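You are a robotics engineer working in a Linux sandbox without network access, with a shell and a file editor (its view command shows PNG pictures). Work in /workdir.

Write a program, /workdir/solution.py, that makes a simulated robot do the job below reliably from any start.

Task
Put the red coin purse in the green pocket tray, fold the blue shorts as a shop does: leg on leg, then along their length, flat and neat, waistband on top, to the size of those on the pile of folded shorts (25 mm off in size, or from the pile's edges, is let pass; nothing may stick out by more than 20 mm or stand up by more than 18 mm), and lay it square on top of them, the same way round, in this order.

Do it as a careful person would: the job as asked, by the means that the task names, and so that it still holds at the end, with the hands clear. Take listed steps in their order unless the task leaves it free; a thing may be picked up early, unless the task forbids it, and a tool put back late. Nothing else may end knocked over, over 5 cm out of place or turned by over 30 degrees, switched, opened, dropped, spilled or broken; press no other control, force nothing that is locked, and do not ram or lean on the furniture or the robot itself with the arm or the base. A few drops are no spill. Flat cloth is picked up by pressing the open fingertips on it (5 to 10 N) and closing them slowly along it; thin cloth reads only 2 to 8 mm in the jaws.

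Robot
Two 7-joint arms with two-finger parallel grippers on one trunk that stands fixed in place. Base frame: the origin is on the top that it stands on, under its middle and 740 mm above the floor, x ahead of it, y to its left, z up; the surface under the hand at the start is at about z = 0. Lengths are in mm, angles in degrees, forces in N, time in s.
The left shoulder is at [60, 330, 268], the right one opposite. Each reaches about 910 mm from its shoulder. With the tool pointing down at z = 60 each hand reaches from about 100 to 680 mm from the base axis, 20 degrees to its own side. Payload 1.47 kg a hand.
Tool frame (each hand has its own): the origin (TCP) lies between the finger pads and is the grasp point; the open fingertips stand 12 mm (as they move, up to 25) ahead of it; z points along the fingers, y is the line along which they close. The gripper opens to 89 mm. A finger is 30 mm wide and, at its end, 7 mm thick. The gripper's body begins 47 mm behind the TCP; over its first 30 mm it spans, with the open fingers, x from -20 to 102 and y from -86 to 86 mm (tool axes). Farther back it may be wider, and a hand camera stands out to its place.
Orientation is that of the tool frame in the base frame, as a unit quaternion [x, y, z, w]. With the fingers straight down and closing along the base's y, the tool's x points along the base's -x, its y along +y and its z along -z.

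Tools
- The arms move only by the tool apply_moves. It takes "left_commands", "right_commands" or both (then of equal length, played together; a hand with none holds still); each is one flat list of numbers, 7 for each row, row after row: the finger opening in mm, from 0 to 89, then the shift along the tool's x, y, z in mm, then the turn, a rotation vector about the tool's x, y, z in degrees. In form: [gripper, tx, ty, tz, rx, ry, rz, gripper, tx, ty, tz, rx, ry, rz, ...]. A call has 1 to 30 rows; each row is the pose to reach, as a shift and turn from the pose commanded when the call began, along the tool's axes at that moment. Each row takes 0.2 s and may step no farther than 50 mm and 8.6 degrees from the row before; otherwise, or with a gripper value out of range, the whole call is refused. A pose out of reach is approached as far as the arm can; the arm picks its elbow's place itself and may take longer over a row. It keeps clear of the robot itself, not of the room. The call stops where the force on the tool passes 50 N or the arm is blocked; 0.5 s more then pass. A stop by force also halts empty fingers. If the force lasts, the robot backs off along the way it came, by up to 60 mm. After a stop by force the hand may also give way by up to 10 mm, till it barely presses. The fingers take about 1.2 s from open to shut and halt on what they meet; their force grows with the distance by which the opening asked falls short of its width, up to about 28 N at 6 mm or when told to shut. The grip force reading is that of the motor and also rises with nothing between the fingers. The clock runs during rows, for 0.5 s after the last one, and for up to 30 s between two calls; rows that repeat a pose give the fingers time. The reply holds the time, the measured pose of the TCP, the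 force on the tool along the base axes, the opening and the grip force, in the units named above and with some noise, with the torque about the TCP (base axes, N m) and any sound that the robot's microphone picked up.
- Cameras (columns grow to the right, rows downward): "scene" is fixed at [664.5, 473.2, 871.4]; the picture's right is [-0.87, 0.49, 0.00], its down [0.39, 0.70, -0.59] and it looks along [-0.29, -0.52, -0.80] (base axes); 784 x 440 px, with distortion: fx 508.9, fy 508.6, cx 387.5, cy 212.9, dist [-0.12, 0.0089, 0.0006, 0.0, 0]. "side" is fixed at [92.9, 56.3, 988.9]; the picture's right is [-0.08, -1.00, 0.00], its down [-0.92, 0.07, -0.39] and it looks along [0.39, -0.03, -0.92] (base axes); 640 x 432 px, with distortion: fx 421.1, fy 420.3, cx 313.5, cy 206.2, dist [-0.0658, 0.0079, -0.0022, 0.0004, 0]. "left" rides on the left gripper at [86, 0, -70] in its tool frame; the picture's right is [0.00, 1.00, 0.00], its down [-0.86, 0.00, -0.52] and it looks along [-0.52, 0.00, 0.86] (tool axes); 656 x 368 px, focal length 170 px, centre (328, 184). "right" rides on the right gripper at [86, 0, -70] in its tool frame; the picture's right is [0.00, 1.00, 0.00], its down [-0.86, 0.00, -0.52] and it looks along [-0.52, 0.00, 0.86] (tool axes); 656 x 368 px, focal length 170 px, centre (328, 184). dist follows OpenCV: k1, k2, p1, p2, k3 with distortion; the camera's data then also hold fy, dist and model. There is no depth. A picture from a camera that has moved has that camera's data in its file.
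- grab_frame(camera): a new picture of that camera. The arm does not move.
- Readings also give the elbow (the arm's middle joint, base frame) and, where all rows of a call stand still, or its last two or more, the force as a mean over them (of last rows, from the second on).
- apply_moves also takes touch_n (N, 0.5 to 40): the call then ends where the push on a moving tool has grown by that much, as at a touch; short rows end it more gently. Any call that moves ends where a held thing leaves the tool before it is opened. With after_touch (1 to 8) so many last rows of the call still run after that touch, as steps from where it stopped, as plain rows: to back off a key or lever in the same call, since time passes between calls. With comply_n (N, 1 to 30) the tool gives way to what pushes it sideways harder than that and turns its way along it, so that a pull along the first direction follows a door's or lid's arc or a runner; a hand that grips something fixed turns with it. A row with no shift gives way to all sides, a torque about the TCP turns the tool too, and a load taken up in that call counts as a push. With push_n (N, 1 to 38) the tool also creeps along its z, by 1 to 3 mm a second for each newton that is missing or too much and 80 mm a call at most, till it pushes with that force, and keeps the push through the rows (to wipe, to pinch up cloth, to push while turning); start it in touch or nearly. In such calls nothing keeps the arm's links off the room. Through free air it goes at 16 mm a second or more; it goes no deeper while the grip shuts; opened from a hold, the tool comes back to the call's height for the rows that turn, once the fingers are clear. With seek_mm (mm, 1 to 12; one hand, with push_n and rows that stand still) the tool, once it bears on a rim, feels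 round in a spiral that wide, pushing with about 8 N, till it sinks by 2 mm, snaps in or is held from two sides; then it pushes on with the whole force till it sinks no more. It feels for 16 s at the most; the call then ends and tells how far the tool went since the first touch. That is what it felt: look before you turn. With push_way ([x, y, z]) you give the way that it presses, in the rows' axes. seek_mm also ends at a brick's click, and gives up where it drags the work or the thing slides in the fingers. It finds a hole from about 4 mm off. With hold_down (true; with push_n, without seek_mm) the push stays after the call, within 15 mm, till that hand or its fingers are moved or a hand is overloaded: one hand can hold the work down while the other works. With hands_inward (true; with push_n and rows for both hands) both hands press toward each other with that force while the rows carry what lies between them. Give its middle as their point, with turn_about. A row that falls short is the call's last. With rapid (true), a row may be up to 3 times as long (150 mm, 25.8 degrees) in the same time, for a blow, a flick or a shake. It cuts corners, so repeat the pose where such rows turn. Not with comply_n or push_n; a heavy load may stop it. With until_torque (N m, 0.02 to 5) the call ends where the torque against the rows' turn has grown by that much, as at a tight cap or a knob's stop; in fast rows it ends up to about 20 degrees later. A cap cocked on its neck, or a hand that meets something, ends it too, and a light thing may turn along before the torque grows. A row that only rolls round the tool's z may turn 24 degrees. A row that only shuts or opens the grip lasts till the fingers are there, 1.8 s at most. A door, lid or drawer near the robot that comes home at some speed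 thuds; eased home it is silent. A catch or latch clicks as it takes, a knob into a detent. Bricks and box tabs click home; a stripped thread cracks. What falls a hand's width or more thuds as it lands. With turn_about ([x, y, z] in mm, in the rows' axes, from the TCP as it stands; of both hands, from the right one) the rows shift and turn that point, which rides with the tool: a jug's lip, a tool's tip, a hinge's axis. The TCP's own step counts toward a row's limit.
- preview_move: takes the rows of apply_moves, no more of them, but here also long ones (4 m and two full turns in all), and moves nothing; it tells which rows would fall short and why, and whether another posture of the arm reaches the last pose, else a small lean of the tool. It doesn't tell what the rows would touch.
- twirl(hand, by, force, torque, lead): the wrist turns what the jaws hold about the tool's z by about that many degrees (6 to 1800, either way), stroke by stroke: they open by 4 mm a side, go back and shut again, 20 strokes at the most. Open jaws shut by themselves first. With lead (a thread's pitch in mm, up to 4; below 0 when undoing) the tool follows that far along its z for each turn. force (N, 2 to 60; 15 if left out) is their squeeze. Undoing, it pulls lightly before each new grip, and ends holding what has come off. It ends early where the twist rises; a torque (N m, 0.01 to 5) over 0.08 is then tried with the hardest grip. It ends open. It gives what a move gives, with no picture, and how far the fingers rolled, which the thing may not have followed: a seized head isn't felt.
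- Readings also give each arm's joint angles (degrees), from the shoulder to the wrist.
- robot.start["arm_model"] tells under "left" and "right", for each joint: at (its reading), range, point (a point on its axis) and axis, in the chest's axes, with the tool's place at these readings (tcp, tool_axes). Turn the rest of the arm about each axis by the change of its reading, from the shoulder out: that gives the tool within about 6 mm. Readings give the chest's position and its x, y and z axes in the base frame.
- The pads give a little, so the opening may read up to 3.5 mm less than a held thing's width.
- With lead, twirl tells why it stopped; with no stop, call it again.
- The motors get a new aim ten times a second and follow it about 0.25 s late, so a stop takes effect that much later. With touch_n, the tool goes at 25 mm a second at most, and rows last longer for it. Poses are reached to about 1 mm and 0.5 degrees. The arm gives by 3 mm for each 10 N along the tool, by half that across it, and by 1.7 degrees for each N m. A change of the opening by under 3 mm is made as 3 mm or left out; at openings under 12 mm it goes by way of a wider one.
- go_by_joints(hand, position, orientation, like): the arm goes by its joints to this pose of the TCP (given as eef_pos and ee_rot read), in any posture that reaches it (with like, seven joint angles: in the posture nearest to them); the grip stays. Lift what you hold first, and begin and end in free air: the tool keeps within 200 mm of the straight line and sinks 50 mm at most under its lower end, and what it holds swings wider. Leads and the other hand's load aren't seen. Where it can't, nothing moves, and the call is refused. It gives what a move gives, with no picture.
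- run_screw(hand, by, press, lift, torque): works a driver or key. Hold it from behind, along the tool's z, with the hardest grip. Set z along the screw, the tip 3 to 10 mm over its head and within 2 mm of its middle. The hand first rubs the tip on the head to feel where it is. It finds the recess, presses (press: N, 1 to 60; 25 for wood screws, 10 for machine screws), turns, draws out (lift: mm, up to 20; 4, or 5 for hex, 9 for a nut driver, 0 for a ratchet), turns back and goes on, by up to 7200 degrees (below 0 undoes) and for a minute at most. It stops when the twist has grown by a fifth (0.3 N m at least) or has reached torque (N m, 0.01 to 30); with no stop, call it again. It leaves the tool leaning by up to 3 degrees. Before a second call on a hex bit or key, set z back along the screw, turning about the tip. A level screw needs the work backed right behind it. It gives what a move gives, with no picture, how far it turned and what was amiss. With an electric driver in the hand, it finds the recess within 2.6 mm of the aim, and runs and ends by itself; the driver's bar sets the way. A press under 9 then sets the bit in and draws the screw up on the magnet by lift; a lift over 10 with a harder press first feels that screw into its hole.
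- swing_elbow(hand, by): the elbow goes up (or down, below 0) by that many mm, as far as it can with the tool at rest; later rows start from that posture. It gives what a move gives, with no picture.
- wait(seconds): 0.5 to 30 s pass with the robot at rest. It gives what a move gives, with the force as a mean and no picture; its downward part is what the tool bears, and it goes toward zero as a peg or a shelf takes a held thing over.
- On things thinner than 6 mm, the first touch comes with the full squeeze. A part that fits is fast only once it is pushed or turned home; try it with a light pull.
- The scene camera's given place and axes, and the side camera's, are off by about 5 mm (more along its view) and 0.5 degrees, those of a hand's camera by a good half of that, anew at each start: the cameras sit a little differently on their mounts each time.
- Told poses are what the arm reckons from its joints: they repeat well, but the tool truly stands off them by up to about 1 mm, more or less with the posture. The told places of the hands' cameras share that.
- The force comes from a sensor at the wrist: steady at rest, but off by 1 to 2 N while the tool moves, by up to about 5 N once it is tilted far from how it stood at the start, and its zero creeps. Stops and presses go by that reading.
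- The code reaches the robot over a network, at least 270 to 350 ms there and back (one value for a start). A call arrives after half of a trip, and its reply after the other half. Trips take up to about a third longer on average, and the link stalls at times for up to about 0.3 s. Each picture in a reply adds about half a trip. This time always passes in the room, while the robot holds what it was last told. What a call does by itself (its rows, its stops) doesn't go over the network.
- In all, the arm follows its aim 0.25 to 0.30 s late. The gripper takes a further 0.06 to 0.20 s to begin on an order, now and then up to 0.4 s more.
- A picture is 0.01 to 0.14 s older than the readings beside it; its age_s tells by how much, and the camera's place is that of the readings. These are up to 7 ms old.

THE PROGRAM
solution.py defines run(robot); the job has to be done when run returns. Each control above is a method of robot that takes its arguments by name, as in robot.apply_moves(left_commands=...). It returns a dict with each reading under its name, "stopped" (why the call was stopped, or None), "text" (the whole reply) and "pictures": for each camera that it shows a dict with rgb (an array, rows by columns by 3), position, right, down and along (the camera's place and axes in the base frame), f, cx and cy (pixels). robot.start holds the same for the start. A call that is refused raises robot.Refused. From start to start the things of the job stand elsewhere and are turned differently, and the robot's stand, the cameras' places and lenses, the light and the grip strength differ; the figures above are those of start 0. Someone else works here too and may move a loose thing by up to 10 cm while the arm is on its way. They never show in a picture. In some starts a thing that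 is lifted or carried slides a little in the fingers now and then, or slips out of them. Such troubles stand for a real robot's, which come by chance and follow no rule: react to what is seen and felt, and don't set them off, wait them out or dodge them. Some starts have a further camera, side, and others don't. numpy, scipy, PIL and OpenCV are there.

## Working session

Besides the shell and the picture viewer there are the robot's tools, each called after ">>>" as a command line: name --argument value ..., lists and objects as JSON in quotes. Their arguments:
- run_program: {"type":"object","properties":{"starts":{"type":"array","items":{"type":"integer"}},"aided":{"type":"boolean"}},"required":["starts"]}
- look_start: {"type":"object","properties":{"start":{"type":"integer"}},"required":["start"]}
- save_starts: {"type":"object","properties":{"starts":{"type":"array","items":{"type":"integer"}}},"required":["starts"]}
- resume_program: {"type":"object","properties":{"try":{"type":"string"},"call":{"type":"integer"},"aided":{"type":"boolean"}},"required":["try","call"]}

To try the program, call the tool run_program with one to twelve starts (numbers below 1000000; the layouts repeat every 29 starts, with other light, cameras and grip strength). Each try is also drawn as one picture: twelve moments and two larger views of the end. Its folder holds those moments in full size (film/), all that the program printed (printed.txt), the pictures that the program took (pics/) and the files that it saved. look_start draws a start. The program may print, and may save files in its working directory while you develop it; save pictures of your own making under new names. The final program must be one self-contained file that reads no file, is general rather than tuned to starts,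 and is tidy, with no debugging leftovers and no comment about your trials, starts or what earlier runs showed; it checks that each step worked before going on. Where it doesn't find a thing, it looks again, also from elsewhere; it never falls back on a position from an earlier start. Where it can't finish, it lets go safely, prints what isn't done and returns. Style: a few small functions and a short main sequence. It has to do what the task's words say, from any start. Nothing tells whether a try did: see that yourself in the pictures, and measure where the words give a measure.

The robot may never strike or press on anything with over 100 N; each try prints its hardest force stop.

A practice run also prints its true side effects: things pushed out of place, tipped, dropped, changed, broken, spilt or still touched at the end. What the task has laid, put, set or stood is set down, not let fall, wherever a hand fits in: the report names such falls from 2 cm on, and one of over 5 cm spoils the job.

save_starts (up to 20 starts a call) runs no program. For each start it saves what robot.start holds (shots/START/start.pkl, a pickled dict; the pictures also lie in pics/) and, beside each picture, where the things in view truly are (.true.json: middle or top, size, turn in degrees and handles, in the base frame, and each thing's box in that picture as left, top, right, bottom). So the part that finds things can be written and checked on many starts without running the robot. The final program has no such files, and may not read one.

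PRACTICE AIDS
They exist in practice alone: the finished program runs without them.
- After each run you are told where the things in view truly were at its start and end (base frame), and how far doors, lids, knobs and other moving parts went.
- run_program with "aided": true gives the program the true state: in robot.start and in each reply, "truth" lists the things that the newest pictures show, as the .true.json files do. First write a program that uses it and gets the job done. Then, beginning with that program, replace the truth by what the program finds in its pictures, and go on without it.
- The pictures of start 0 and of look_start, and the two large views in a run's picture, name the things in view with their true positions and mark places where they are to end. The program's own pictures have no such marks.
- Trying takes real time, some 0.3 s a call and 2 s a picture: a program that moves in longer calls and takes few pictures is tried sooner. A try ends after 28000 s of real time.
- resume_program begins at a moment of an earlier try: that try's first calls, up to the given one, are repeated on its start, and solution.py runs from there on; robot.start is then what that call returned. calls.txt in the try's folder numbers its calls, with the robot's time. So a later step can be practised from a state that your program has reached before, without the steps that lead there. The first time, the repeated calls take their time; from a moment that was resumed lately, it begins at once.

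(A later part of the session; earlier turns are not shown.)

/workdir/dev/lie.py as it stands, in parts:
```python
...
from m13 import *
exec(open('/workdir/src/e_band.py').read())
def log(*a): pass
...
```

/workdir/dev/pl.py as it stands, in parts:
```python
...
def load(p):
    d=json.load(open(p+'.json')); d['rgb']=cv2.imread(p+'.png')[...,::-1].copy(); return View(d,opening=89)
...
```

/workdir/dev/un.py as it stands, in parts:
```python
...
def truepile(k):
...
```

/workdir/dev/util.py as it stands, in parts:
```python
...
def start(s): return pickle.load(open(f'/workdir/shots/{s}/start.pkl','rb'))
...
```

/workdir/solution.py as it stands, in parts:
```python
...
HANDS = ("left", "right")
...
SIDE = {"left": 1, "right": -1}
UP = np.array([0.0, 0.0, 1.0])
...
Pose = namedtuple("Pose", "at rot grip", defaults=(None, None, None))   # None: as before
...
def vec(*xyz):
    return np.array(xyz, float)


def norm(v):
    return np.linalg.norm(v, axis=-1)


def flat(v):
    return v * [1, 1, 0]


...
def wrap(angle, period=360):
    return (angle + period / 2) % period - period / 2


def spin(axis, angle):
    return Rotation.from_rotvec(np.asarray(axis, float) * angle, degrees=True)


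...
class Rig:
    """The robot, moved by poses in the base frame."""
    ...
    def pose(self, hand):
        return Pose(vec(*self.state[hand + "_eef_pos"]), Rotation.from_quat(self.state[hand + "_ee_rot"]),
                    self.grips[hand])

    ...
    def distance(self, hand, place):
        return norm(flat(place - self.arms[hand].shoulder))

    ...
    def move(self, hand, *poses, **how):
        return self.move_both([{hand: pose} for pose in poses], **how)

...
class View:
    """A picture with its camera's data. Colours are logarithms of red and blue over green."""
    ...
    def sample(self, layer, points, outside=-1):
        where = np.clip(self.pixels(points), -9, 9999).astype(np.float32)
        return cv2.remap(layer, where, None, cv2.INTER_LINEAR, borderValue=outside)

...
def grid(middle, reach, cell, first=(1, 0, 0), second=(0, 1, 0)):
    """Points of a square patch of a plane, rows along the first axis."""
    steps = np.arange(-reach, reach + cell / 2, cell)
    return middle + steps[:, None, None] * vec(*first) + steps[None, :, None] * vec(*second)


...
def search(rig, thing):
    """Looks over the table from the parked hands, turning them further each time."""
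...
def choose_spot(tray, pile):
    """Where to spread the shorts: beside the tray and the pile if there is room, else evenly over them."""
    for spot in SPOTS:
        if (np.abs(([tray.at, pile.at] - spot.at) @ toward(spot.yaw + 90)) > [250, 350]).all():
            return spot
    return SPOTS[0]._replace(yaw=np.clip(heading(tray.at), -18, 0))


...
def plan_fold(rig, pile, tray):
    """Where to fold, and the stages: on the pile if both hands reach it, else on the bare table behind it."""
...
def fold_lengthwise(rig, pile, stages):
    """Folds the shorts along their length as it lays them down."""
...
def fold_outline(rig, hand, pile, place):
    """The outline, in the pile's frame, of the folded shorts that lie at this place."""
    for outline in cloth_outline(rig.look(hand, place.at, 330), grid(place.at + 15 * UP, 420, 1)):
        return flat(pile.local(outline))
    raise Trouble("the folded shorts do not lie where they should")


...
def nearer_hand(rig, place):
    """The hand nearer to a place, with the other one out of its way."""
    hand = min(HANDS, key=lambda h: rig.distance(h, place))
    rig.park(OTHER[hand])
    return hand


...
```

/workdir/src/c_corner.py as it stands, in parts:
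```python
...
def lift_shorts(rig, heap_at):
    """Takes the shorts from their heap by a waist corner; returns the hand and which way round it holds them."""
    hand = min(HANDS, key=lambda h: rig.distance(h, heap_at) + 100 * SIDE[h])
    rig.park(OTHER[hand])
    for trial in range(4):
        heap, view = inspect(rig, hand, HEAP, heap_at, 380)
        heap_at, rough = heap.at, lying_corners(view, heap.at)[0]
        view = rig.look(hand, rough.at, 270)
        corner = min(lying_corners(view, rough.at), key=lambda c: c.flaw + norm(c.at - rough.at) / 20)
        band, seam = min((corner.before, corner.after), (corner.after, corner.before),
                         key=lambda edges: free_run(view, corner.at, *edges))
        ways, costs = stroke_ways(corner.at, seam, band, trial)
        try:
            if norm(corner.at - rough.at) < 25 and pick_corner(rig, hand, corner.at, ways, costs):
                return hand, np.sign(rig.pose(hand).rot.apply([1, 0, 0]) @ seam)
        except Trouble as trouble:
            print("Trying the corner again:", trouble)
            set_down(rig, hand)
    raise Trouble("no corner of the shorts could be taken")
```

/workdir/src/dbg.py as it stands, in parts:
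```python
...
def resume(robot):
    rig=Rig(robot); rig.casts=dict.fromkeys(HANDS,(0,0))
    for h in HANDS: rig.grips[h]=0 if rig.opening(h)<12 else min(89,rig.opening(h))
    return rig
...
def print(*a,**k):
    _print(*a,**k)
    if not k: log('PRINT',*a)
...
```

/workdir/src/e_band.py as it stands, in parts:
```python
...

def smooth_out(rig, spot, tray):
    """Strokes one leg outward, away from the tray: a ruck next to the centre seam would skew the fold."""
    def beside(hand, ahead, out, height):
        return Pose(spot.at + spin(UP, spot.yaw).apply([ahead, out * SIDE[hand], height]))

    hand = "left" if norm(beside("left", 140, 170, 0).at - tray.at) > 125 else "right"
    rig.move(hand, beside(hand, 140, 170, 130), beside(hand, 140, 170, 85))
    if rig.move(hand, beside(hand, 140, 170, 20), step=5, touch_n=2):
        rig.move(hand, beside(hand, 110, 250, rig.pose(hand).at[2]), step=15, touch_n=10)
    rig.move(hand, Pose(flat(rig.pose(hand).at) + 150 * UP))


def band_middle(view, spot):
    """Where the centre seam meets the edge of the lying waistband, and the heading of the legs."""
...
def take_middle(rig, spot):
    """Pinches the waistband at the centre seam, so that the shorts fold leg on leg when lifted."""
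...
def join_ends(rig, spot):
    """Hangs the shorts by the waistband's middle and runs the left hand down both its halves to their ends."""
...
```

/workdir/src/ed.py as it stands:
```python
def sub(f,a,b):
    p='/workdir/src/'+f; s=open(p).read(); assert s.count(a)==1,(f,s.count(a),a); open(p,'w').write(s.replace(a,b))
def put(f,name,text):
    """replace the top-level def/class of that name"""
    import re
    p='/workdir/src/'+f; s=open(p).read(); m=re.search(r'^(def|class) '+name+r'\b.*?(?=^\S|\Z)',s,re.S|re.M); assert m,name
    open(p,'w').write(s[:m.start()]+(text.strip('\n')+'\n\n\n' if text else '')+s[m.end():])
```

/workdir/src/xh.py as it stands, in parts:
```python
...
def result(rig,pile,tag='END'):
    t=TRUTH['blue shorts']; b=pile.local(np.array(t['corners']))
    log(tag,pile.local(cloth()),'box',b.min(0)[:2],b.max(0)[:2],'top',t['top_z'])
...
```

```bash
cat /tmp/sp.py; cd /workdir/src; cat mk fin; ls /workdir | tail -40; ls /workdir/tries 2>/dev/null | tail -5
```

```text
import sys,pickle,json,glob,time
exec(open('/workdir/solution.py').read().split('# ================= development')[0])
class R: start=pickle.load(open('/workdir/shots/0/start.pkl','rb'))
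rig=Rig(R)
for s in range(29):
    T={}
    for f in glob.glob(f'/workdir/shots/{s}/pics/*.true.json'):
        j=json.load(open(f))
        for t in j if isinstance(j,list) else j['things']: T[t['name']]=t
    if 'folded beige shorts' not in T or 'green pocket tray' not in T: continue
    b,t=T['folded beige shorts'],T['green pocket tray']; p=devpile(*b['centre'][:2],wrap(b['yaw']-90)); t=Blob(vec(*t['centre'][:2],19),0,0,0,0)
    sp=choose_spot(t,p); print(s,sp.at[:2],round(sp.yaw),norm([t.at,p.at]-sp.at-spin(UP,sp.yaw).apply([140,170,0])).round(),end='; ')
print()
for spot in SPOTS+(SPOTS[0]._replace(yaw=-18),):
  for hand,side in SIDE.items():
    for roll in (0,180):
        P=[Pose(spot.at+spin(UP,spot.yaw).apply([a,h*side,z]),tool(spot.yaw+(l-110)*side,l,roll)) for a,z,l,h in((240,580,45,155),(310,540,50,160),(250,330,30,168),(40,60,0,168),(0,34,0,168),(8,130,0,186),(110,25,0,250))]
        print(spot.at,spot.yaw,hand,roll,rig.arms[hand].rate([[p] for p in P])[0].round())
#!/bin/bash
# mk [experiment] : builds solution.py with the development logger
cd /workdir/src; cat [a-h]_*.py xh.py $1 dbg.py > ../solution.py; python3 -m py_compile ../solution.py && rm -rf ../__pycache__ ../dev/a.png
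#!/bin/bash
cd /workdir/src; cat [a-h]_*.py | grep -v '#dev$' > ../solution.py; python3 -m py_compile ../solution.py && rm -rf ../__pycache__; python3 -m pyflakes ../solution.py 2>/dev/null; wc -l ../solution.py
dev
pics
runs
shots
solution.py
src
start0
```

```bash
cd /workdir; timeout 60 python3 /tmp/sp.py; cat dev/un.py
```

```text
# un.py N cols which globs : top views of unaided runs in the true pile frame
import sys,glob,json,re,cv2,numpy as np
sys.path.insert(0,'/workdir'); sys.dont_write_bytecode=True
from solution import *
def truepile(k):
    for f in glob.glob(f'/workdir/shots/{k}/pics/*.true.json'):
        j=json.load(open(f)); j=j if isinstance(j,list) else j.get('things',j.get('truth'))
        for t in j:
            if t['name']=='folded beige shorts': return vec(*t['centre'][:2],38),wrap(t['yaw']-90)
    for d in sorted(glob.glob('/workdir/runs/1*_start*'))[::-1]:
        m=re.search(r'start(\d+)$',d)
        try: p=m and int(m[1])%29==k and re.search(r'^PILE (.*)$',open(d+'/log.txt').read(),re.M)
        except OSError: continue
        if p: q=[float(x) for x in re.findall(r'-?\d+\.?\d*',p[1])]; return vec(*q[:3])+4*toward(q[3]+90),q[3]
N=int(sys.argv[1]); ims=[]
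for d in [d for g in sys.argv[4:] for d in sorted(glob.glob(f'/workdir/runs/{g}'))]:
    s=int(re.search(r'start(\d+)',d)[1]); P,A=truepile(s%29); L=[]
    for f in sorted(glob.glob(d+'/pics/*[tt].json')):
        j=json.load(open(f))
        if int(f.split('/')[-1][:3])>100 and j['along'][2]<-0.8 and norm(flat(vec(*j['position'])-P))<200 and j['position'][2]<400: L.append((f,j))
    for f,j in {'first':L[:1],'last':L[-1:],'all':L[-2:]}[sys.argv[3]]:
        v=View(dict(j,rgb=cv2.imread(f[:-4]+'png')[...,::-1].copy())); h=f.split('_')[-1][:-5]
        v0=View(dict(json.load(open(d+f'/pics/000_{h}.json')),rgb=cv2.imread(d+f'/pics/000_{h}.png')[...,::-1].copy()))
        v=View(dict(j,rgb=v.rgb),v0.colour_cast(),89)
        g=grid(P+12*UP,205,410/N,-toward(A),-toward(A+90))[:N,:N]; im=v.sample(v.rgb,g,0); k=N/410
        o=cloth_outline(v,grid(P+12*UP,300,1))
        if o: o=spin(UP,-A).apply(o[0]-P); print(s,o.min(0)[:2].round(),o.max(0)[:2].round(),np.ptp(o,axis=0)[:2].round())
        cv2.rectangle(im,(int((205-158)*k),int((205-139)*k)),(int((205+158)*k),int((205+139)*k)),(255,255,0),1)
        ims.append(cv2.putText(im.copy(),str(s),(2,14),0,.45,(255,255,0),1))
c=int(sys.argv[2]); ims+=[ims[0]*0]*(-len(ims)%c)
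cv2.imwrite('/workdir/dev/a.png',np.vstack([np.hstack(ims[i:i+c]) for i in range(0,len(ims),c)])[...,::-1])
Traceback (most recent call last):
  File "/tmp/sp.py", line 11, in <module>
    b,t=T['folded beige shorts'],T['green pocket tray']; p=devpile(*b['centre'][:2],wrap(b['yaw']-90)); t=Blob(vec(*t['centre'][:2],19),0,0,0,0)
                                                           ^^^^^^^
NameError: name 'devpile' is not defined
```

```bash
cd /workdir; cat > /tmp/sp2.py <<'E'
import sys,pickle,json,glob,time
exec(open('/workdir/solution.py').read())
class R: start=pickle.load(open('/workdir/shots/0/start.pkl','rb'))
rig=Rig(R)
from types import SimpleNamespace as S
for s in range(29):
    T={}
    for f in glob.glob(f'/workdir/shots/{s}/pics/*.true.json'):
        j=json.load(open(f))
        for t in j if isinstance(j,list) else j['things']: T[t['name']]=t
    if 'folded beige shorts' not in T or 'green pocket tray' not in T: print(s,list(T)); continue
    b,t=T['folded beige shorts'],T['green pocket tray']; p=S(at=vec(*b['centre'][:2],38)); t=S(at=vec(*t['centre'][:2],19))
    h=[v for k,v in T.items() if 'blue' in k]
    h=vec(*h[0]['centre'][:2],0) if h else None
    sp=choose_spot(t,p); print(s,'spot',sp.at[:2],round(sp.yaw),'tray',t.at[:2].round(),'loc',spin(UP,-sp.yaw).apply(t.at-sp.at)[:2].round(),'pile',p.at[:2].round(),round(wrap(b['yaw']-90)),'heap',None if h is None else (h[:2].round(),[round(rig.distance(k,h)) for k in HANDS]))
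E
python3 /tmp/sp2.py; cat runs/159_start248*/printed.txt | head -20; ls runs | tail -14
```

```text
0 spot [ 295. -183.] -6 tray [364. 203.] loc [ 28. 391.] pile [619. 225.] 1 heap (array([ 676., -215.]), [822, 627])
1 spot [238.   4.] 0 tray [370. 121.] loc [132. 117.] pile [517. -83.] -46 heap (array([ 295., -381.]), [749, 240])
2 spot [238.   4.] 0 tray [438.  50.] loc [200.  46.] pile [ 599. -144.] -40 heap (array([ 325., -497.]), [868, 313])
3 spot [238.   4.] -18 tray [ 454. -200.] loc [ 268. -127.] pile [ 655. -358.] -47 heap (array([ 416., -709.]), [1098, 520])
4 spot [238.   4.] -9 tray [521. -79.] loc [292. -40.] pile [ 664. -282.] -41 heap (array([ 415., -639.]), [1032, 471])
5 spot [ 295. -183.] -6 tray [370. 157.] loc [ 39. 346.] pile [619. 233.] 0 heap (array([ 639., -218.]), [797, 590])
6 spot [238.   4.] -18 tray [ 374. -154.] loc [ 178. -108.] pile [ 582. -308.] -43 heap (array([ 297., -616.]), [975, 371])
7 spot [238.   4.] -12 tray [422. -88.] loc [199. -53.] pile [ 586. -278.] -45 heap (array([ 347., -622.]), [994, 409])
8 spot [238.   4.] -3 tray [415. -25.] loc [178. -18.] pile [ 635. -178.] -45 heap (array([ 322., -496.]), [866, 310])
9 ['red coin purse', 'din dish', 'blue shorts', 'green pocket tray']
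10 spot [238.   4.] -13 tray [ 441. -101.] loc [221. -57.] pile [ 632. -239.] -43 heap (array([ 365., -608.]), [986, 413])
11 spot [238.   4.] -18 tray [ 377. -142.] loc [177. -96.] pile [ 580. -292.] -41 heap (array([ 321., -632.]), [997, 399])
12 spot [238.   4.] -8 tray [463. -66.] loc [233. -38.] pile [ 666. -202.] -42 heap (array([ 375., -540.]), [925, 379])
13 spot [238.   4.] -6 tray [471. -53.] loc [238. -31.] pile [ 655. -219.] -44 heap (array([ 437., -523.]), [933, 423])
14 spot [ 295. -183.] -6 tray [382. 175.] loc [ 49. 365.] pile [617. 209.] 1 heap (array([ 681., -211.]), [824, 632])
15 spot [238.   4.] -18 tray [ 392. -136.] loc [190. -86.] pile [ 562. -313.] -45 heap (array([ 295., -666.]), [1023, 410])
16 spot [238.   4.] 0 tray [238. 429.] loc [  0. 425.] pile [422. 592.] 49 heap (array([772., 303.]), [713, 953])
17 spot [238.   4.] 0 tray [370.  65.] loc [132.  61.] pile [ 519. -139.] -42 heap (array([ 262., -485.]), [840, 255])
18 spot [ 295. -183.] -6 tray [373. 196.] loc [ 38. 385.] pile [625. 218.] 2 heap (array([ 671., -210.]), [815, 623])
19 spot [238.   4.] -18 tray [ 383. -159.] loc [ 188. -110.] pile [ 571. -310.] -44 heap (array([ 270., -654.]), [1006, 386])
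20 spot [238.   4.] -18 tray [ 377. -142.] loc [177. -96.] pile [ 596. -276.] -47 heap (array([ 304., -615.]), [976, 375])
21 spot [238.   4.] -18 tray [ 498. -175.] loc [303. -90.] pile [ 653. -359.] -41 heap (array([ 380., -654.]), [1035, 455])
22 ['red coin purse', 'din dish', 'blue shorts', 'green pocket tray']
23 spot [ 295. -183.] -6 tray [383. 177.] loc [ 50. 367.] pile [617. 227.] 2 heap (array([ 691., -207.]), [829, 643])
24 spot [238.   4.] -18 tray [ 411. -134.] loc [207. -78.] pile [ 600. -291.] -42 heap (array([ 296., -627.]), [986, 379])
25 ['red coin purse', 'din dish', 'blue shorts', 'green pocket tray']
26 spot [238.   4.] -3 tray [437. -25.] loc [200. -18.] pile [ 582. -220.] -44 heap (array([ 291., -549.]), [909, 318])
27 spot [238.   4.] 0 tray [ 468. -261.] loc [ 230. -265.] pile [ 502. -516.] -91 heap (array([  97., -579.]), [910, 252])
28 spot [238.   4.] -6 tray [475. -46.] loc [241. -27.] pile [ 636. -254.] -43 heap (array([ 401., -558.]), [951, 410])
Trying the corner again: the right arm found no way
Trying the corner again: the right arm found no way
Trying the corner again: the right arm found no way
Trying the corner again: the right arm found no way
Not done: fold the shorts and lay them on the pile (no corner of the shorts could be taken).
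158_start240
158_start261
159_start241
159_start242
159_start243
159_start244
159_start245
159_start246
159_start247
159_start248
159_start249
159_start250
159_start251
159_start252
```

```bash
cd /workdir; for r in 150 151 152 153 154 155 156 157 158 159; do n=$(ls -d runs/${r}_* | wc -l); echo $r n=$n $(stat -c %y $(ls -d runs/${r}_*) | cut -c12-19 | sort | sed -n '1p;$p' | tr '\n' ' ') calls=$(cat runs/${r}_*/calls.txt | wc -l); done; nproc; cat > /tmp/lay.py <<'E'
import sys,glob,json,re,cv2,numpy as np
sys.path.insert(0,'/workdir'); sys.dont_write_bytecode=True
from solution import *
ims=[]
for d in [d for g in sys.argv[1:] for d in sorted(glob.glob(f'/workdir/runs/{g}'))]:
    s=int(re.search(r'start(\d+)',d)[1])
    for f in sorted(glob.glob(d+'/pics/*right.json')):
        j=json.load(open(f)); p=vec(*j['position'])
        if int(f.split('/')[-1][:3])>50 and j['along'][2]<-0.7 and p[0]<230 and 200<p[2]<270:
            v=View(dict(j,rgb=cv2.imread(f[:-4]+'png')[...,::-1].copy()))
            c=flat(p)+vec(320,0,10)
            g=grid(c,300,2.4,(-1,0,0),(0,-1,0))[:250,:250]; im=v.sample(v.rgb,g,0)
            im=np.clip(im*1.5,0,255).astype(np.uint8)
            ims.append(cv2.putText(im.copy(),f'{s} L{s%29}',(2,14),0,.45,(255,255,0),1)); break
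c=6; ims+=[ims[0]*0]*(-len(ims)%c)
cv2.imwrite('/workdir/dev/a.png',np.vstack([np.hstack(ims[i:i+c]) for i in range(0,len(ims),c)])[...,::-1])
E
python3 /tmp/lay.py '157_*' '159_*'
```

```text
150 n=12 03:31:38 03:42:37 calls=1505
151 n=1 03:54:08 03:54:08 calls=91
152 n=1 03:57:04 03:57:04 calls=83
153 n=1 04:01:40 04:01:40 calls=89
154 n=1 04:04:53 04:04:53 calls=84
155 n=1 04:06:28 04:06:28 calls=73
156 n=10 04:13:48 04:37:33 calls=1262
157 n=12 05:03:34 05:10:56 calls=1495
158 n=12 05:30:39 05:45:48 calls=1473
159 n=12 05:51:43 06:20:21 calls=1562
2
```

View /workdir/dev/a.png

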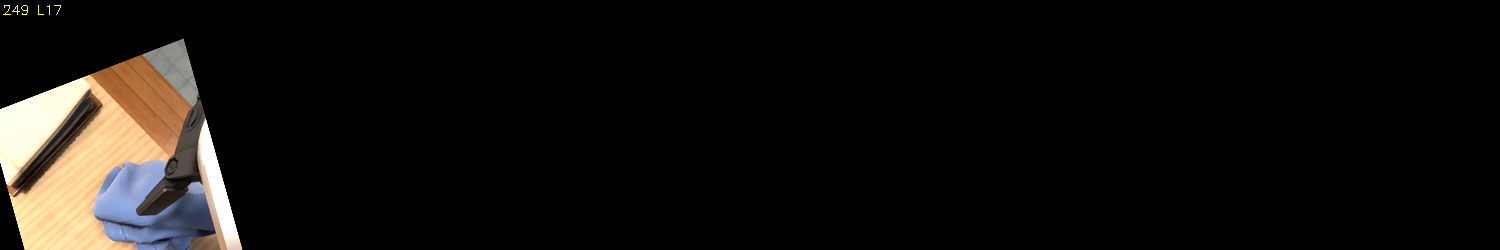

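```bash
cd /workdir; python3 - <<'E'
import glob,json
for f in sorted(glob.glob('/workdir/runs/159_start244/pics/*.json')):
    j=json.load(open(f)); print(f.split('/')[-1],[round(x) for x in j['position']],[round(x,2) for x in j['along']])
E
ls runs/159_start244 runs/159_start244/film
```

```text
000_left.json [377, -16, 423] [0.52, 0.0, -0.86]
000_right.json [342, -476, 382] [0.52, 0.0, -0.86]
000_scene.json [1071, -313, 612] [-0.83, 0.05, -0.56]
000_side.json [562, -62, 984] [-0.23, -0.19, -0.95]
004_right.json [468, -66, 299] [-0.12, -0.08, -0.99]
007_right.json [383, -212, 278] [-0.13, -0.05, -0.99]
010_right.json [450, -269, 201] [-0.41, 0.31, -0.86]
019_right.json [534, -18, 136] [-0.43, -0.29, -0.86]
026_right.json [462, -66, 299] [-0.12, -0.07, -0.99]
029_right.json [564, -247, 419] [-0.14, -0.02, -0.99]
031_right.json [658, -207, 449] [-0.14, -0.03, -0.99]
034_right.json [380, -530, 410] [-0.12, 0.07, -0.99]
036_right.json [293, -468, 281] [-0.04, 0.14, -0.99]
043_right.json [297, -489, 248] [-0.03, -0.22, -0.98]
062_left.json [703, 108, 453] [-0.19, -0.82, -0.55]
064_left.json [635, 161, 451] [-0.02, -0.84, -0.54]
067_left.json [556, 192, 452] [0.13, -0.83, -0.55]
069_left.json [470, 197, 453] [0.28, -0.79, -0.55]
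071_left.json [387, 175, 453] [0.42, -0.72, -0.55]
088_right.json [302, 12, 261] [-0.38, 0.09, -0.92]
112_right.json [552, -240, 600] [0.43, 0.68, -0.59]
128_right.json [663, -204, 369] [-0.14, -0.03, -0.99]
152_right.json [663, -204, 369] [-0.14, -0.03, -0.99]
runs/159_start244:
calls.txt
film
film.png
pics
printed.txt
solution.py

runs/159_start244/film:
00_0s.png
01_17s.png
02_44s.png
03_69s.png
04_91s.png
05_111s.png
06_136s.png
07_163s.png
08_194s.png
09_245s.png
10_299s.png
11_346s.png
```

```bash
cd /workdir; sed -i "s/j\['along'\]\[2\]<-0.7 and p\[0\]<230 and 200<p\[2\]<270/abs(j['along'][2]+0.92)<0.01 and 257<p[2]<265/; s/c=flat(p)+vec(320,0,10)/c=flat(p)+vec(120,0,10)/" /tmp/lay.py; python3 /tmp/lay.py '157_*' '159_*'; python3 - <<'E'
import cv2,glob,numpy as np
ims=[]
for s in (242,244,245,249):
    d=glob.glob(f'/workdir/runs/159_start{s}')[0]
    ims.append(np.hstack([cv2.resize(cv2.imread(f),(500,300)) for f in sorted(glob.glob(d+'/film/*'))[7:10]]))
cv2.imwrite('/workdir/dev/b.png',np.vstack(ims))
E
```

```text
(no output)
```

View /workdir/dev/a.png

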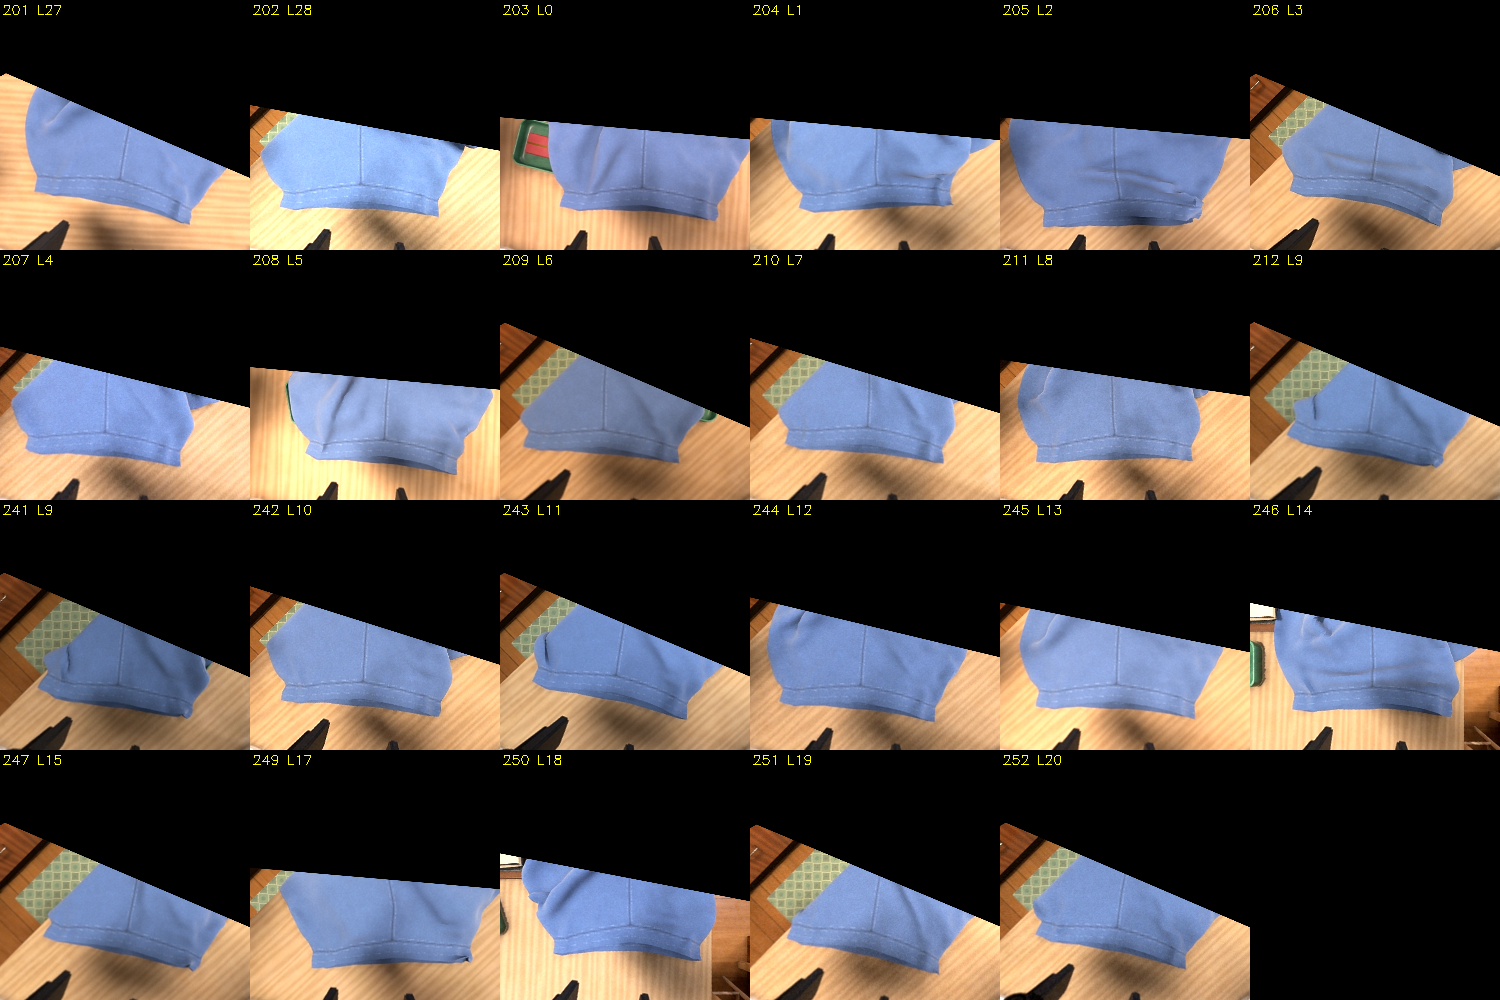

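View /workdir/dev/b.png

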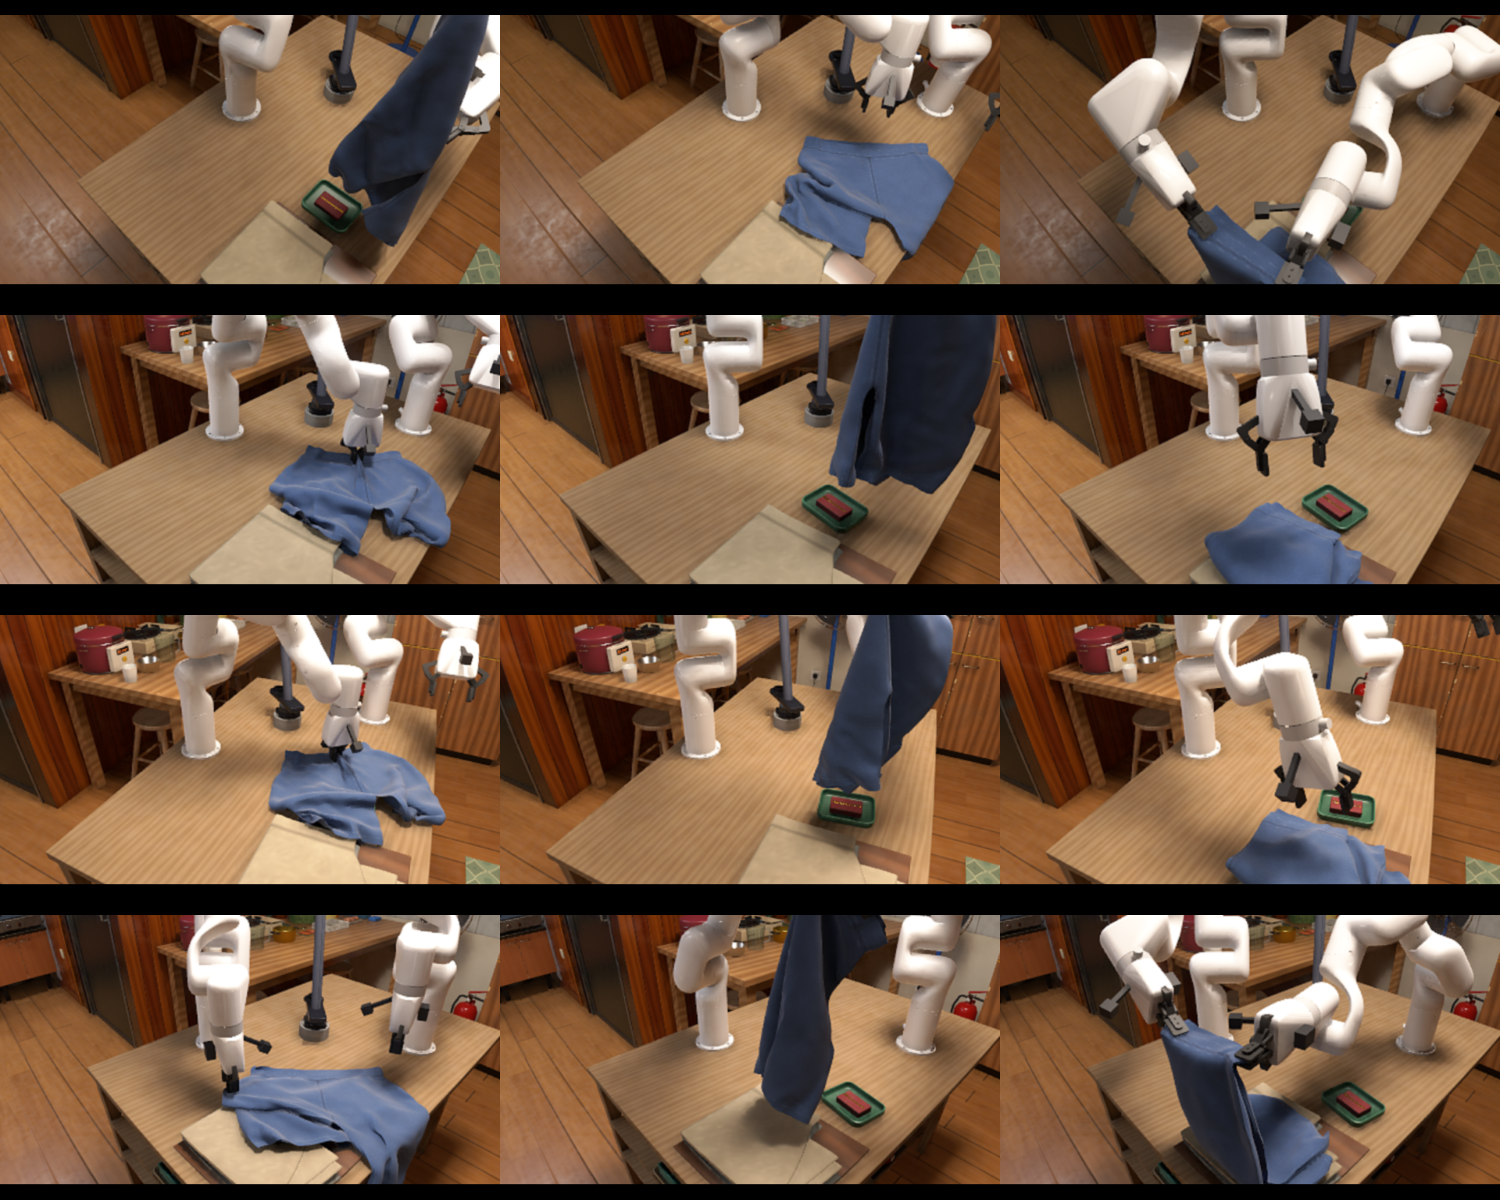

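```bash
cd /workdir; cat src/dbg.py; sed -n '7,11p;45,46p' src/xh.py; for s in 244 245 250 246; do echo == $s; n=$(ls runs/159_start$s/pics/*_right.json | tail -4 | head -1); echo $n; done; sed -n 74,92p runs/159_start244/calls.txt | cut -c1-170; sed -n 198,228p src/a_base.py
```

```text
# ================= development only =================
import json as _json, time as _time, traceback as _tb
_T0=_time.time(); TRUTH={}; RIG=[None]
def log(*a):
    f=lambda x: np.round(x).astype(int).tolist() if isinstance(x,np.ndarray) else round(x,2) if isinstance(x,float) else x
    with open('log.txt','a') as o: print(*[f(x) for x in a],file=o)
def cloth():
    t=TRUTH.get('blue shorts'); return np.array(t['own_corners']+[t['neck']]) if t else np.zeros((5,3))
class Spy:
    def __init__(s,r):
        s.r=r; s.start=dict(r.start); s.Refused=r.Refused; s.last=r.start; s.n=0; s.np=0; s.tag=''
        s.start['pictures']={**{h:dict(rgb=np.zeros((30,500,3),np.uint8),position=[0,0,0],right=[1,0,0],down=[0,1,0],along=[0,0,1],f=1,cx=0,cy=0) for h in HANDS},**(r.start.get('pictures') or {})}
        if 'arm_model' not in s.start: s.start['arm_model']=ARM_MODEL
        for t in r.start.get('truth') or []: TRUTH[t['name']]=t
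    def __getattr__(s,name):
        def call(**kw):
            who=[f.name for f in _tb.extract_stack()[:-1] if f.name not in('move','move_both','<listcomp>','picture','travel','wait','pic')][-1]
            s.n+=1
            try: L=getattr(s.r,name)(**kw)
            except s.Refused as e:
                log(f'#{s.n} {who} REFUSED',str(e)[:80],kw.get('hand'),np.array(kw.get('position',[])),np.array(kw.get('like',[]))); raise
            for t in L.get('truth') or []: TRUTH[t['name']]=t
            I=lambda v:' '.join('%.0f'%x for x in v)
            if name=='grab_frame':
                t=TRUTH.get('blue shorts')
                with open('piclog.txt','a') as f: print(_json.dumps({'cam':kw['camera'],'tag':s.tag or who,'truth':t,**{k:s.last[k] for h in HANDS for k in(h+'_eef_pos',h+'_ee_rot',h+'_opening')}}),file=f)
                log(f'#{s.n}   pic{s.np}',kw['camera'],s.tag or who,*((str(cloth().astype(int).tolist()).replace(', ',','),t['top_z']) if t else ())); s.np+=1; s.tag=''
            elif 'left_eef_pos' in L:
                s.last=L; hs=[h for h in HANDS if h+'_commands' in kw or kw.get('hand')==h]
                log(f"#{s.n} [{_time.time()-_T0:.0f}s t={L['time']:.0f}] {who}{'*' if name=='go_by_joints' else ''}",*[f"{h[0].upper()}({I(L[h+'_eef_pos'])}) o={L[h+'_opening']} F({I(L[h+'_ft_force'])}) q({I(L[h+'_joint angles'])})" for h in hs],(L['stopped'] or '')[:100])
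                x=[l[:150] for l in L['text'].split('\n') if l and not l.startswith(('left_','right_','chest','time','stopped in','stops so')) and 'allow a turn' not in l]
                if x: log('      !',x)
            return L
        return call
def pic(rig,tag,*cams):
    for c in cams:
        try: rig.robot.tag=tag; v=rig.picture(c)
        except rig.robot.Refused: v=None
    return v
def resume(robot):
    rig=Rig(robot); rig.casts=dict.fromkeys(HANDS,(0,0))
    for h in HANDS: rig.grips[h]=0 if rig.opening(h)<12 else min(89,rig.opening(h))
    return rig
def variant(robot,n):
    return int(abs(robot.start['pictures']['scene']['position']).sum()*10+.5)%n
_run=run; _print=print
def print(*a,**k):
    _print(*a,**k)
    if not k: log('PRINT',*a)
def run(robot):
    try: _run(Spy(robot))
    except Exception as e: log('CRASH',_tb.format_exc()[-700:])
ARM_MODEL={'left': {'at': [60.6, -20.62, -21.25, 114.76, -7.37, 84.55, -138.79], 'range': [[-175.0, 175.0], [-116.0, 118.0], [-175.0, 175.0], [-3.0, 181.0], [-175.0, 175.0], [-95.0, 178.0], [-175.0, 175.0]], 'point': [[60.0, 330.0, 0.0], [60.0, 330.0, 0.0], [9.4, 419.9, 274.3], [48.4, 389.3, 291.5], [316.6, 167.0, 335.8], [316.6, 167.0, 335.8], [373.8, 116.8, 238.9]], 'axis': [[0.0, 0.0, -1.0], [0.8712, 0.4909, 0.0], [0.1729, -0.3068, -0.9359], [0.6454, 0.7531, -0.1277], [-0.748, 0.657, 0.0939], [0.6599, 0.7513, 0.0001], [-0.0008, 0.0006, 1.0]], 'slides': [False, False, False, False, False, False, False], 'tcp': [373.9, 116.7, 89.1], 'tool_axes': [[-1.0, 0.0015, -0.0008], [0.0015, 1.0, -0.0006], [0.0008, -0.0006, -1.0]]}, 'right': {'at': [62.43, -34.53, -24.76, 123.76, -13.71, 88.27, -137.92], 'range': [[-175.0, 175.0], [-116.0, 118.0], [-175.0, 175.0], [-3.0, 181.0], [-175.0, 175.0], [-95.0, 178.0], [-175.0, 175.0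]], 'point': [[60.0, -330.0, 0.0], [60.0, -330.0, 0.0], [-16.9, -477.2, 241.4], [20.8, -452.6, 268.4], [289.0, -235.5, 333.5], [289.0, -235.5, 333.5], [345.5, -184.5, 236.5]], 'axis': [[0.0, 0.0, 1.0], [-0.8865, 0.4628, 0.0], [-0.2623, -0.5025, 0.8238], [-0.6453, 0.7261, 0.2374], [0.7423, 0.6694, -0.0298], [-0.6697, 0.7426, 0.0005], [0.0, 0.0007, -1.0]], 'slides': [False, False, False, False, False, False, False], 'tcp': [345.5, -184.4, 86.7], 'tool_axes': [[-1.0, 0.0005, 0.0], [0.0005, 1.0, 0.0007], [0.0, 0.0007, -1.0]]}}
KEYS={0: [676, -215], 1: [295, -381], 2: [325, -497], 3: [416, -709], 4: [415, -639], 5: [639, -218], 6: [297, -616], 7: [347, -622], 8: [322, -496], 9: [264, -629], 10: [365, -608], 11: [321, -632], 12: [375, -540], 13: [437, -523], 14: [681, -211], 15: [295, -666], 16: [772, 303], 17: [262, -485], 18: [671, -210], 19: [270, -654], 20: [304, -615], 21: [380, -654], 22: [312, -611], 23: [691, -207], 24: [296, -627], 25: [425, -581], 26: [291, -549], 27: [97, -579], 28: [401, -558]}
def layout():
    c=TRUTH['blue shorts']['centre']
    return min(KEYS,key=lambda k:np.hypot(KEYS[k][0]-c[0],KEYS[k][1]-c[1]))
def result(rig,pile,tag='END'):
    t=TRUTH['blue shorts']; b=pile.local(np.array(t['corners']))
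    log(tag,pile.local(cloth()),'box',b.min(0)[:2],b.max(0)[:2],'top',t['top_z'])
def truepile():
    t=TRUTH['folded beige shorts']; p=Pile.__new__(Pile); p.at=flat(vec(*t['centre']))+38*UP; p.yaw=wrap(t['yaw']-90); p.size=vec(274,304,0); p.at=p.place(0,-3,0); return p
def devpile(x,y,yaw):
    p=Pile.__new__(Pile); p.at=vec(x,y,38); p.yaw=yaw; p.size=vec(274,304,0); return p
== 244
runs/159_start244/pics/088_right.json
== 245
runs/159_start245/pics/086_right.json
== 250
runs/159_start250/pics/035_right.json
== 246
runs/159_start246/pics/034_right.json
74 172.9 s apply_moves
75 176.7 s wait
76 183.9 s apply_moves
77 187.6 s apply_moves
78 190.9 s apply_moves
79 193.8 s apply_moves
80 196.8 s apply_moves
81 199.7 s apply_moves
82 203.4 s apply_moves
83 205.2 s swing_elbow
84 206.4 s swing_elbow
85 209.3 s wait
86 209.7 s grab_frame
87 213.2 s apply_moves
88 218.0 s apply_moves
89 219.2 s swing_elbow
90 220.4 s swing_elbow
91 224.3 s apply_moves
92 228.0 s apply_moves
    def paths(self, stages, step):
        """Rows for each hand, such that the hands reach each stage together."""
        paths = {hand: [self.pose(hand)] for hand in stages[0]}
        for stage in stages:
            legs = [(path, path[-1], Pose(*(old if new is None else new for old, new in zip(path[-1], stage[hand]))))
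                    for hand, path in paths.items()]
            rows = 1 + int(max(max(norm(b.at - a.at) / step, np.degrees((a.rot.inv() * b.rot).magnitude()) / 8)
                               for _, a, b in legs))
            for path, a, b in legs:
                path += [between(a, b, (row + 1) / rows) for row in range(rows)]
        return paths

    def move_both(self, stages, step=45, calm=1, slack=20, **feel):
        """Goes through stages, each with a pose for each hand; tells whether a touch ended the move."""
        paths = {hand: smoothed(path, calm)[1:] for hand, path in self.paths(stages, step).items()}
        while any(paths.values()):
            commands, aims = {}, {}
            for hand, path in paths.items():
                part, paths[hand] = path[:30], path[30:]
                commands.update(self.rows(hand, part))
                aims[hand], self.grips[hand] = part[-1].at, part[-1].grip
            self.state = self.robot.apply_moves(**commands, **feel)
            stop = self.state["stopped"]
            if stop and "touch_n" in feel and "force" in stop:
                return True
            if stop or ("push_n" not in feel and max(norm(self.pose(h).at - aims[h]) for h in aims) > slack):
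                raise Trouble(stop or "a hand could not reach its place")
        return False

    def move(self, hand, *poses, **how):
        return self.move_both([{hand: pose} for pose in poses], **how)
```

```bash
cd /workdir; for s in 244 245 250 246; do echo == $s; grep -n grab_frame runs/159_start$s/calls.txt | tail -5 | tr '\n' ';'; n=$(grep grab_frame runs/159_start$s/calls.txt | tail -4 | head -1 | cut -d' ' -f1); awk -v n=$n '$1>=n-10 && $1<=n {printf "%s:%s ",$1,$2}' runs/159_start$s/calls.txt; echo; done
cd src; mkdir -p old/v159; cp [a-g]_*.py old/v159/; cp ../solution.py old/v159/solution.py
python3 - <<'E'
import sys; sys.path.insert(0,'/workdir/src'); sys.dont_write_bytecode=True
from ed import *
sub('c_corner.py','+ 100 * SIDE[h]','+ 50 * SIDE[h]')
put('e_band.py','smooth_out','''def smooth_out(rig, spot, tray):
    """Strokes one leg outward, away from the tray: a ruck next to the centre seam would skew the fold."""
    def beside(hand, ahead, out, height):
        return Pose(spot.at + spin(UP, spot.yaw).apply([ahead, out * SIDE[hand], height]))

    hand = "left" if norm(beside("left", 140, 170, 0).at - tray.at) > 125 else "right"
    for start, end in (((250, 175), (205, 290)), ((140, 150), (110, 250))):
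        rig.move(hand, beside(hand, *start, 130), beside(hand, *start, 85))
        if rig.move(hand, beside(hand, *start, 20), step=5, touch_n=2):
            rig.move(hand, beside(hand, *end, rig.pose(hand).at[2]), step=15, touch_n=10)
        rig.move(hand, Pose(flat(rig.pose(hand).at) + 150 * UP))
        pic(rig, 'stroke', 'scene')  #dev
''')
E
cat > x34.py <<'E'
from types import SimpleNamespace as NS
def run(robot):
    rig=resume(robot)
    pic(rig,'laid','scene')
    c=TRUTH['folded beige shorts']['centre'] if 'folded beige shorts' in TRUTH else None
    trays={(666,-202):(463,-66),(655,-219):(471,-53),(625,218):(373,196),(617,209):(382,175),(635,-178):(415,-25),(619,225):(364,203),(619,233):(370,157)}
    k=min(trays,key=lambda k:np.hypot(k[0]-c[0],k[1]-c[1])); tray=NS(at=vec(*trays[k],19),outline=vec(*trays[k],19)[None])
    pile=truepile(); place,stages=plan_fold(rig,pile,tray); spot=choose_spot(tray,pile); log(k,spot.yaw)
    smooth_out(rig,spot,tray)
    take_middle(rig,spot)
    pic(rig,'pinched','scene')
    join_ends(rig,spot)
    pic(rig,'joined','scene')
    fold_lengthwise(rig,place,stages)
    hand=nearer_hand(rig,pile.at); o=fold_outline(rig,hand,pile,place); log('OUT',o.min(0),o.max(0)); result(rig,pile)
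E
./mk x34.py; grep -n "def smooth_out" -A16 ../solution.py
```

```text
== 244
55:55 115.4 s grab_frame;67:67 153.8 s grab_frame;86:86 209.7 s grab_frame;99:99 245.1 s grab_frame;118:118 340.0 s grab_frame;57:119.2 58:125.1 59:129.8 60:136.1 61:138.8 62:140.7 63:144.3 64:148.7 65:150.3 66:153.3 67:153.8 
== 245
53:53 108.3 s grab_frame;65:65 142.8 s grab_frame;84:84 200.4 s grab_frame;97:97 236.1 s grab_frame;116:116 330.6 s grab_frame;55:111.7 56:114.9 57:119.3 58:125.7 59:128.6 60:130.3 61:133.9 62:138.1 63:139.5 64:142.5 65:142.8 
== 250
119:119 233.3 s grab_frame;131:131 271.4 s grab_frame;150:150 326.0 s grab_frame;163:163 362.3 s grab_frame;182:182 454.1 s grab_frame;121:237.6 122:243.5 123:247.9 124:253.6 125:256.4 126:258.4 127:261.9 128:266.3 129:267.9 130:271.0 131:271.4 
== 246
54:54 115.9 s grab_frame;66:66 156.8 s grab_frame;85:85 216.2 s grab_frame;98:98 256.3 s grab_frame;117:117 349.1 s grab_frame;56:120.7 57:126.6 58:131.1 59:136.8 60:140.3 61:142.8 62:146.5 63:151.6 64:153.2 65:156.3 66:156.8 
774:def smooth_out(rig, spot, tray):
775-    """Strokes one leg outward, away from the tray: a ruck next to the centre seam would skew the fold."""
776-    def beside(hand, ahead, out, height):
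777-        return Pose(spot.at + spin(UP, spot.yaw).apply([ahead, out * SIDE[hand], height]))
778-
779-    hand = "left" if norm(beside("left", 140, 170, 0).at - tray.at) > 125 else "right"
780-    for start, end in (((250, 175), (205, 290)), ((140, 150), (110, 250))):
781-        rig.move(hand, beside(hand, *start, 130), beside(hand, *start, 85))
782-        if rig.move(hand, beside(hand, *start, 20), step=5, touch_n=2):
783-            rig.move(hand, beside(hand, *end, rig.pose(hand).at[2]), step=15, touch_n=10)
784-        rig.move(hand, Pose(flat(rig.pose(hand).at) + 150 * UP))
785-        pic(rig, 'stroke', 'scene')  #dev
786-
787-
788-def band_middle(view, spot):
789-    """Where the centre seam meets the edge of the lying waistband, and the heading of the legs."""
790-    for outline in cloth_outline(view, grid(spot.at + 6 * UP, 330, 1)):
```

>>> resume_program --try "159_start244" --call 61 --aided true

```text
start 244: the program ran to its end; ended at 140 s after 1 calls; force stops 0; side effects: none; picture: runs/160_start244/film.png
truly, at the start (base frame, mm): red coin purse middle [381.0, -217.0, 10.0], turned 143.0 degrees; din dish top [463.0, -66.0, 4.0], turned 125.0 degrees; blue shorts middle [375.0, -540.0, 34.0], its own corners (two of the hem, then the upper outer ends) [[389.0, -584.0, 1.0], [496.0, -511.0, 1.0], [442.0, -422.0, 5.0], [302.0, -475.0, 2.0]], the middle of its top edge [429.0, -484.0, 1.0], 18% lying open; green pocket tray middle [463.0, -66.0, 11.0], turned 125.0 degrees; folded beige shorts middle [666.0, -202.0, 30.0], turned 48.0 degrees; folded grey shorts middle [688.0, -206.0, 14.0], turned 46.0 degrees; linen board middle [670.0, -201.0, 3.0], turned 47.0 degrees
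truly, at the end (base frame, mm): red coin purse middle [463.0, -67.0, 14.0], turned -146.0 degrees; din dish top [463.0, -65.0, 4.0], turned 125.0 degrees; blue shorts middle [426.0, -8.0, 17.0], its own corners (two of the hem, then the upper outer ends) [[491.0, -193.0, 35.0], [560.0, 113.0, 1.0], [256.0, 198.0, 12.0], [209.0, -160.0, 15.0]], the middle of its top edge [232.0, 13.0, 2.0], 58% lying open; green pocket tray middle [463.0, -65.0, 11.0], turned 125.0 degrees
```

```bash
cd /workdir; d=$(ls -dt runs/* | head -1); echo $d; cut -c1-190 $d/log.txt | grep -v "join_ends\|rock\|raise_el\|draw_out\|release" ; cat > /tmp/sheet.py <<'E'
import cv2,glob,sys,numpy as np
fs=[f for d in sys.argv[1:] for f in sorted(glob.glob(d+'/pics/*.png')) if '/000_' not in f]
ims=[cv2.resize(cv2.imread(f),(560,315)) for f in fs]; ims+=[ims[0]*0]*(-len(ims)%3)
cv2.imwrite('/workdir/dev/a.png',np.vstack([np.hstack(ims[i:i+3]) for i in range(0,len(ims),3)]))
E
python3 /tmp/sheet.py $d
```

```text
runs/160_start244
#1   pic0 scene laid [[491,-193,35],[560,113,1],[256,198,12],[209,-160,15],[232,13,2]] 65.0
CRASH Traceback (most recent call last):
  File "solution.py", line 1198, in run
    try: _run(Spy(robot))
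         ~~~~^^^^^^^^^^^^
  File "solution.py", line 1138, in run
    k=min(trays,key=lambda k:np.hypot(k[0]-c[0],k[1]-c[1])); tray=NS(at=vec(*trays[k],19),outline=vec(*trays[k],19)[None])
  File "solution.py", line 1138, in <lambda>
    k=min(trays,key=lambda k:np.hypot(k[0]-c[0],k[1]-c[1])); tray=NS(at=vec(*trays[k],19),outline=vec(*trays[k],19)[None])
                                           ~^^^
TypeError: 'NoneType' object is not subscriptable
```

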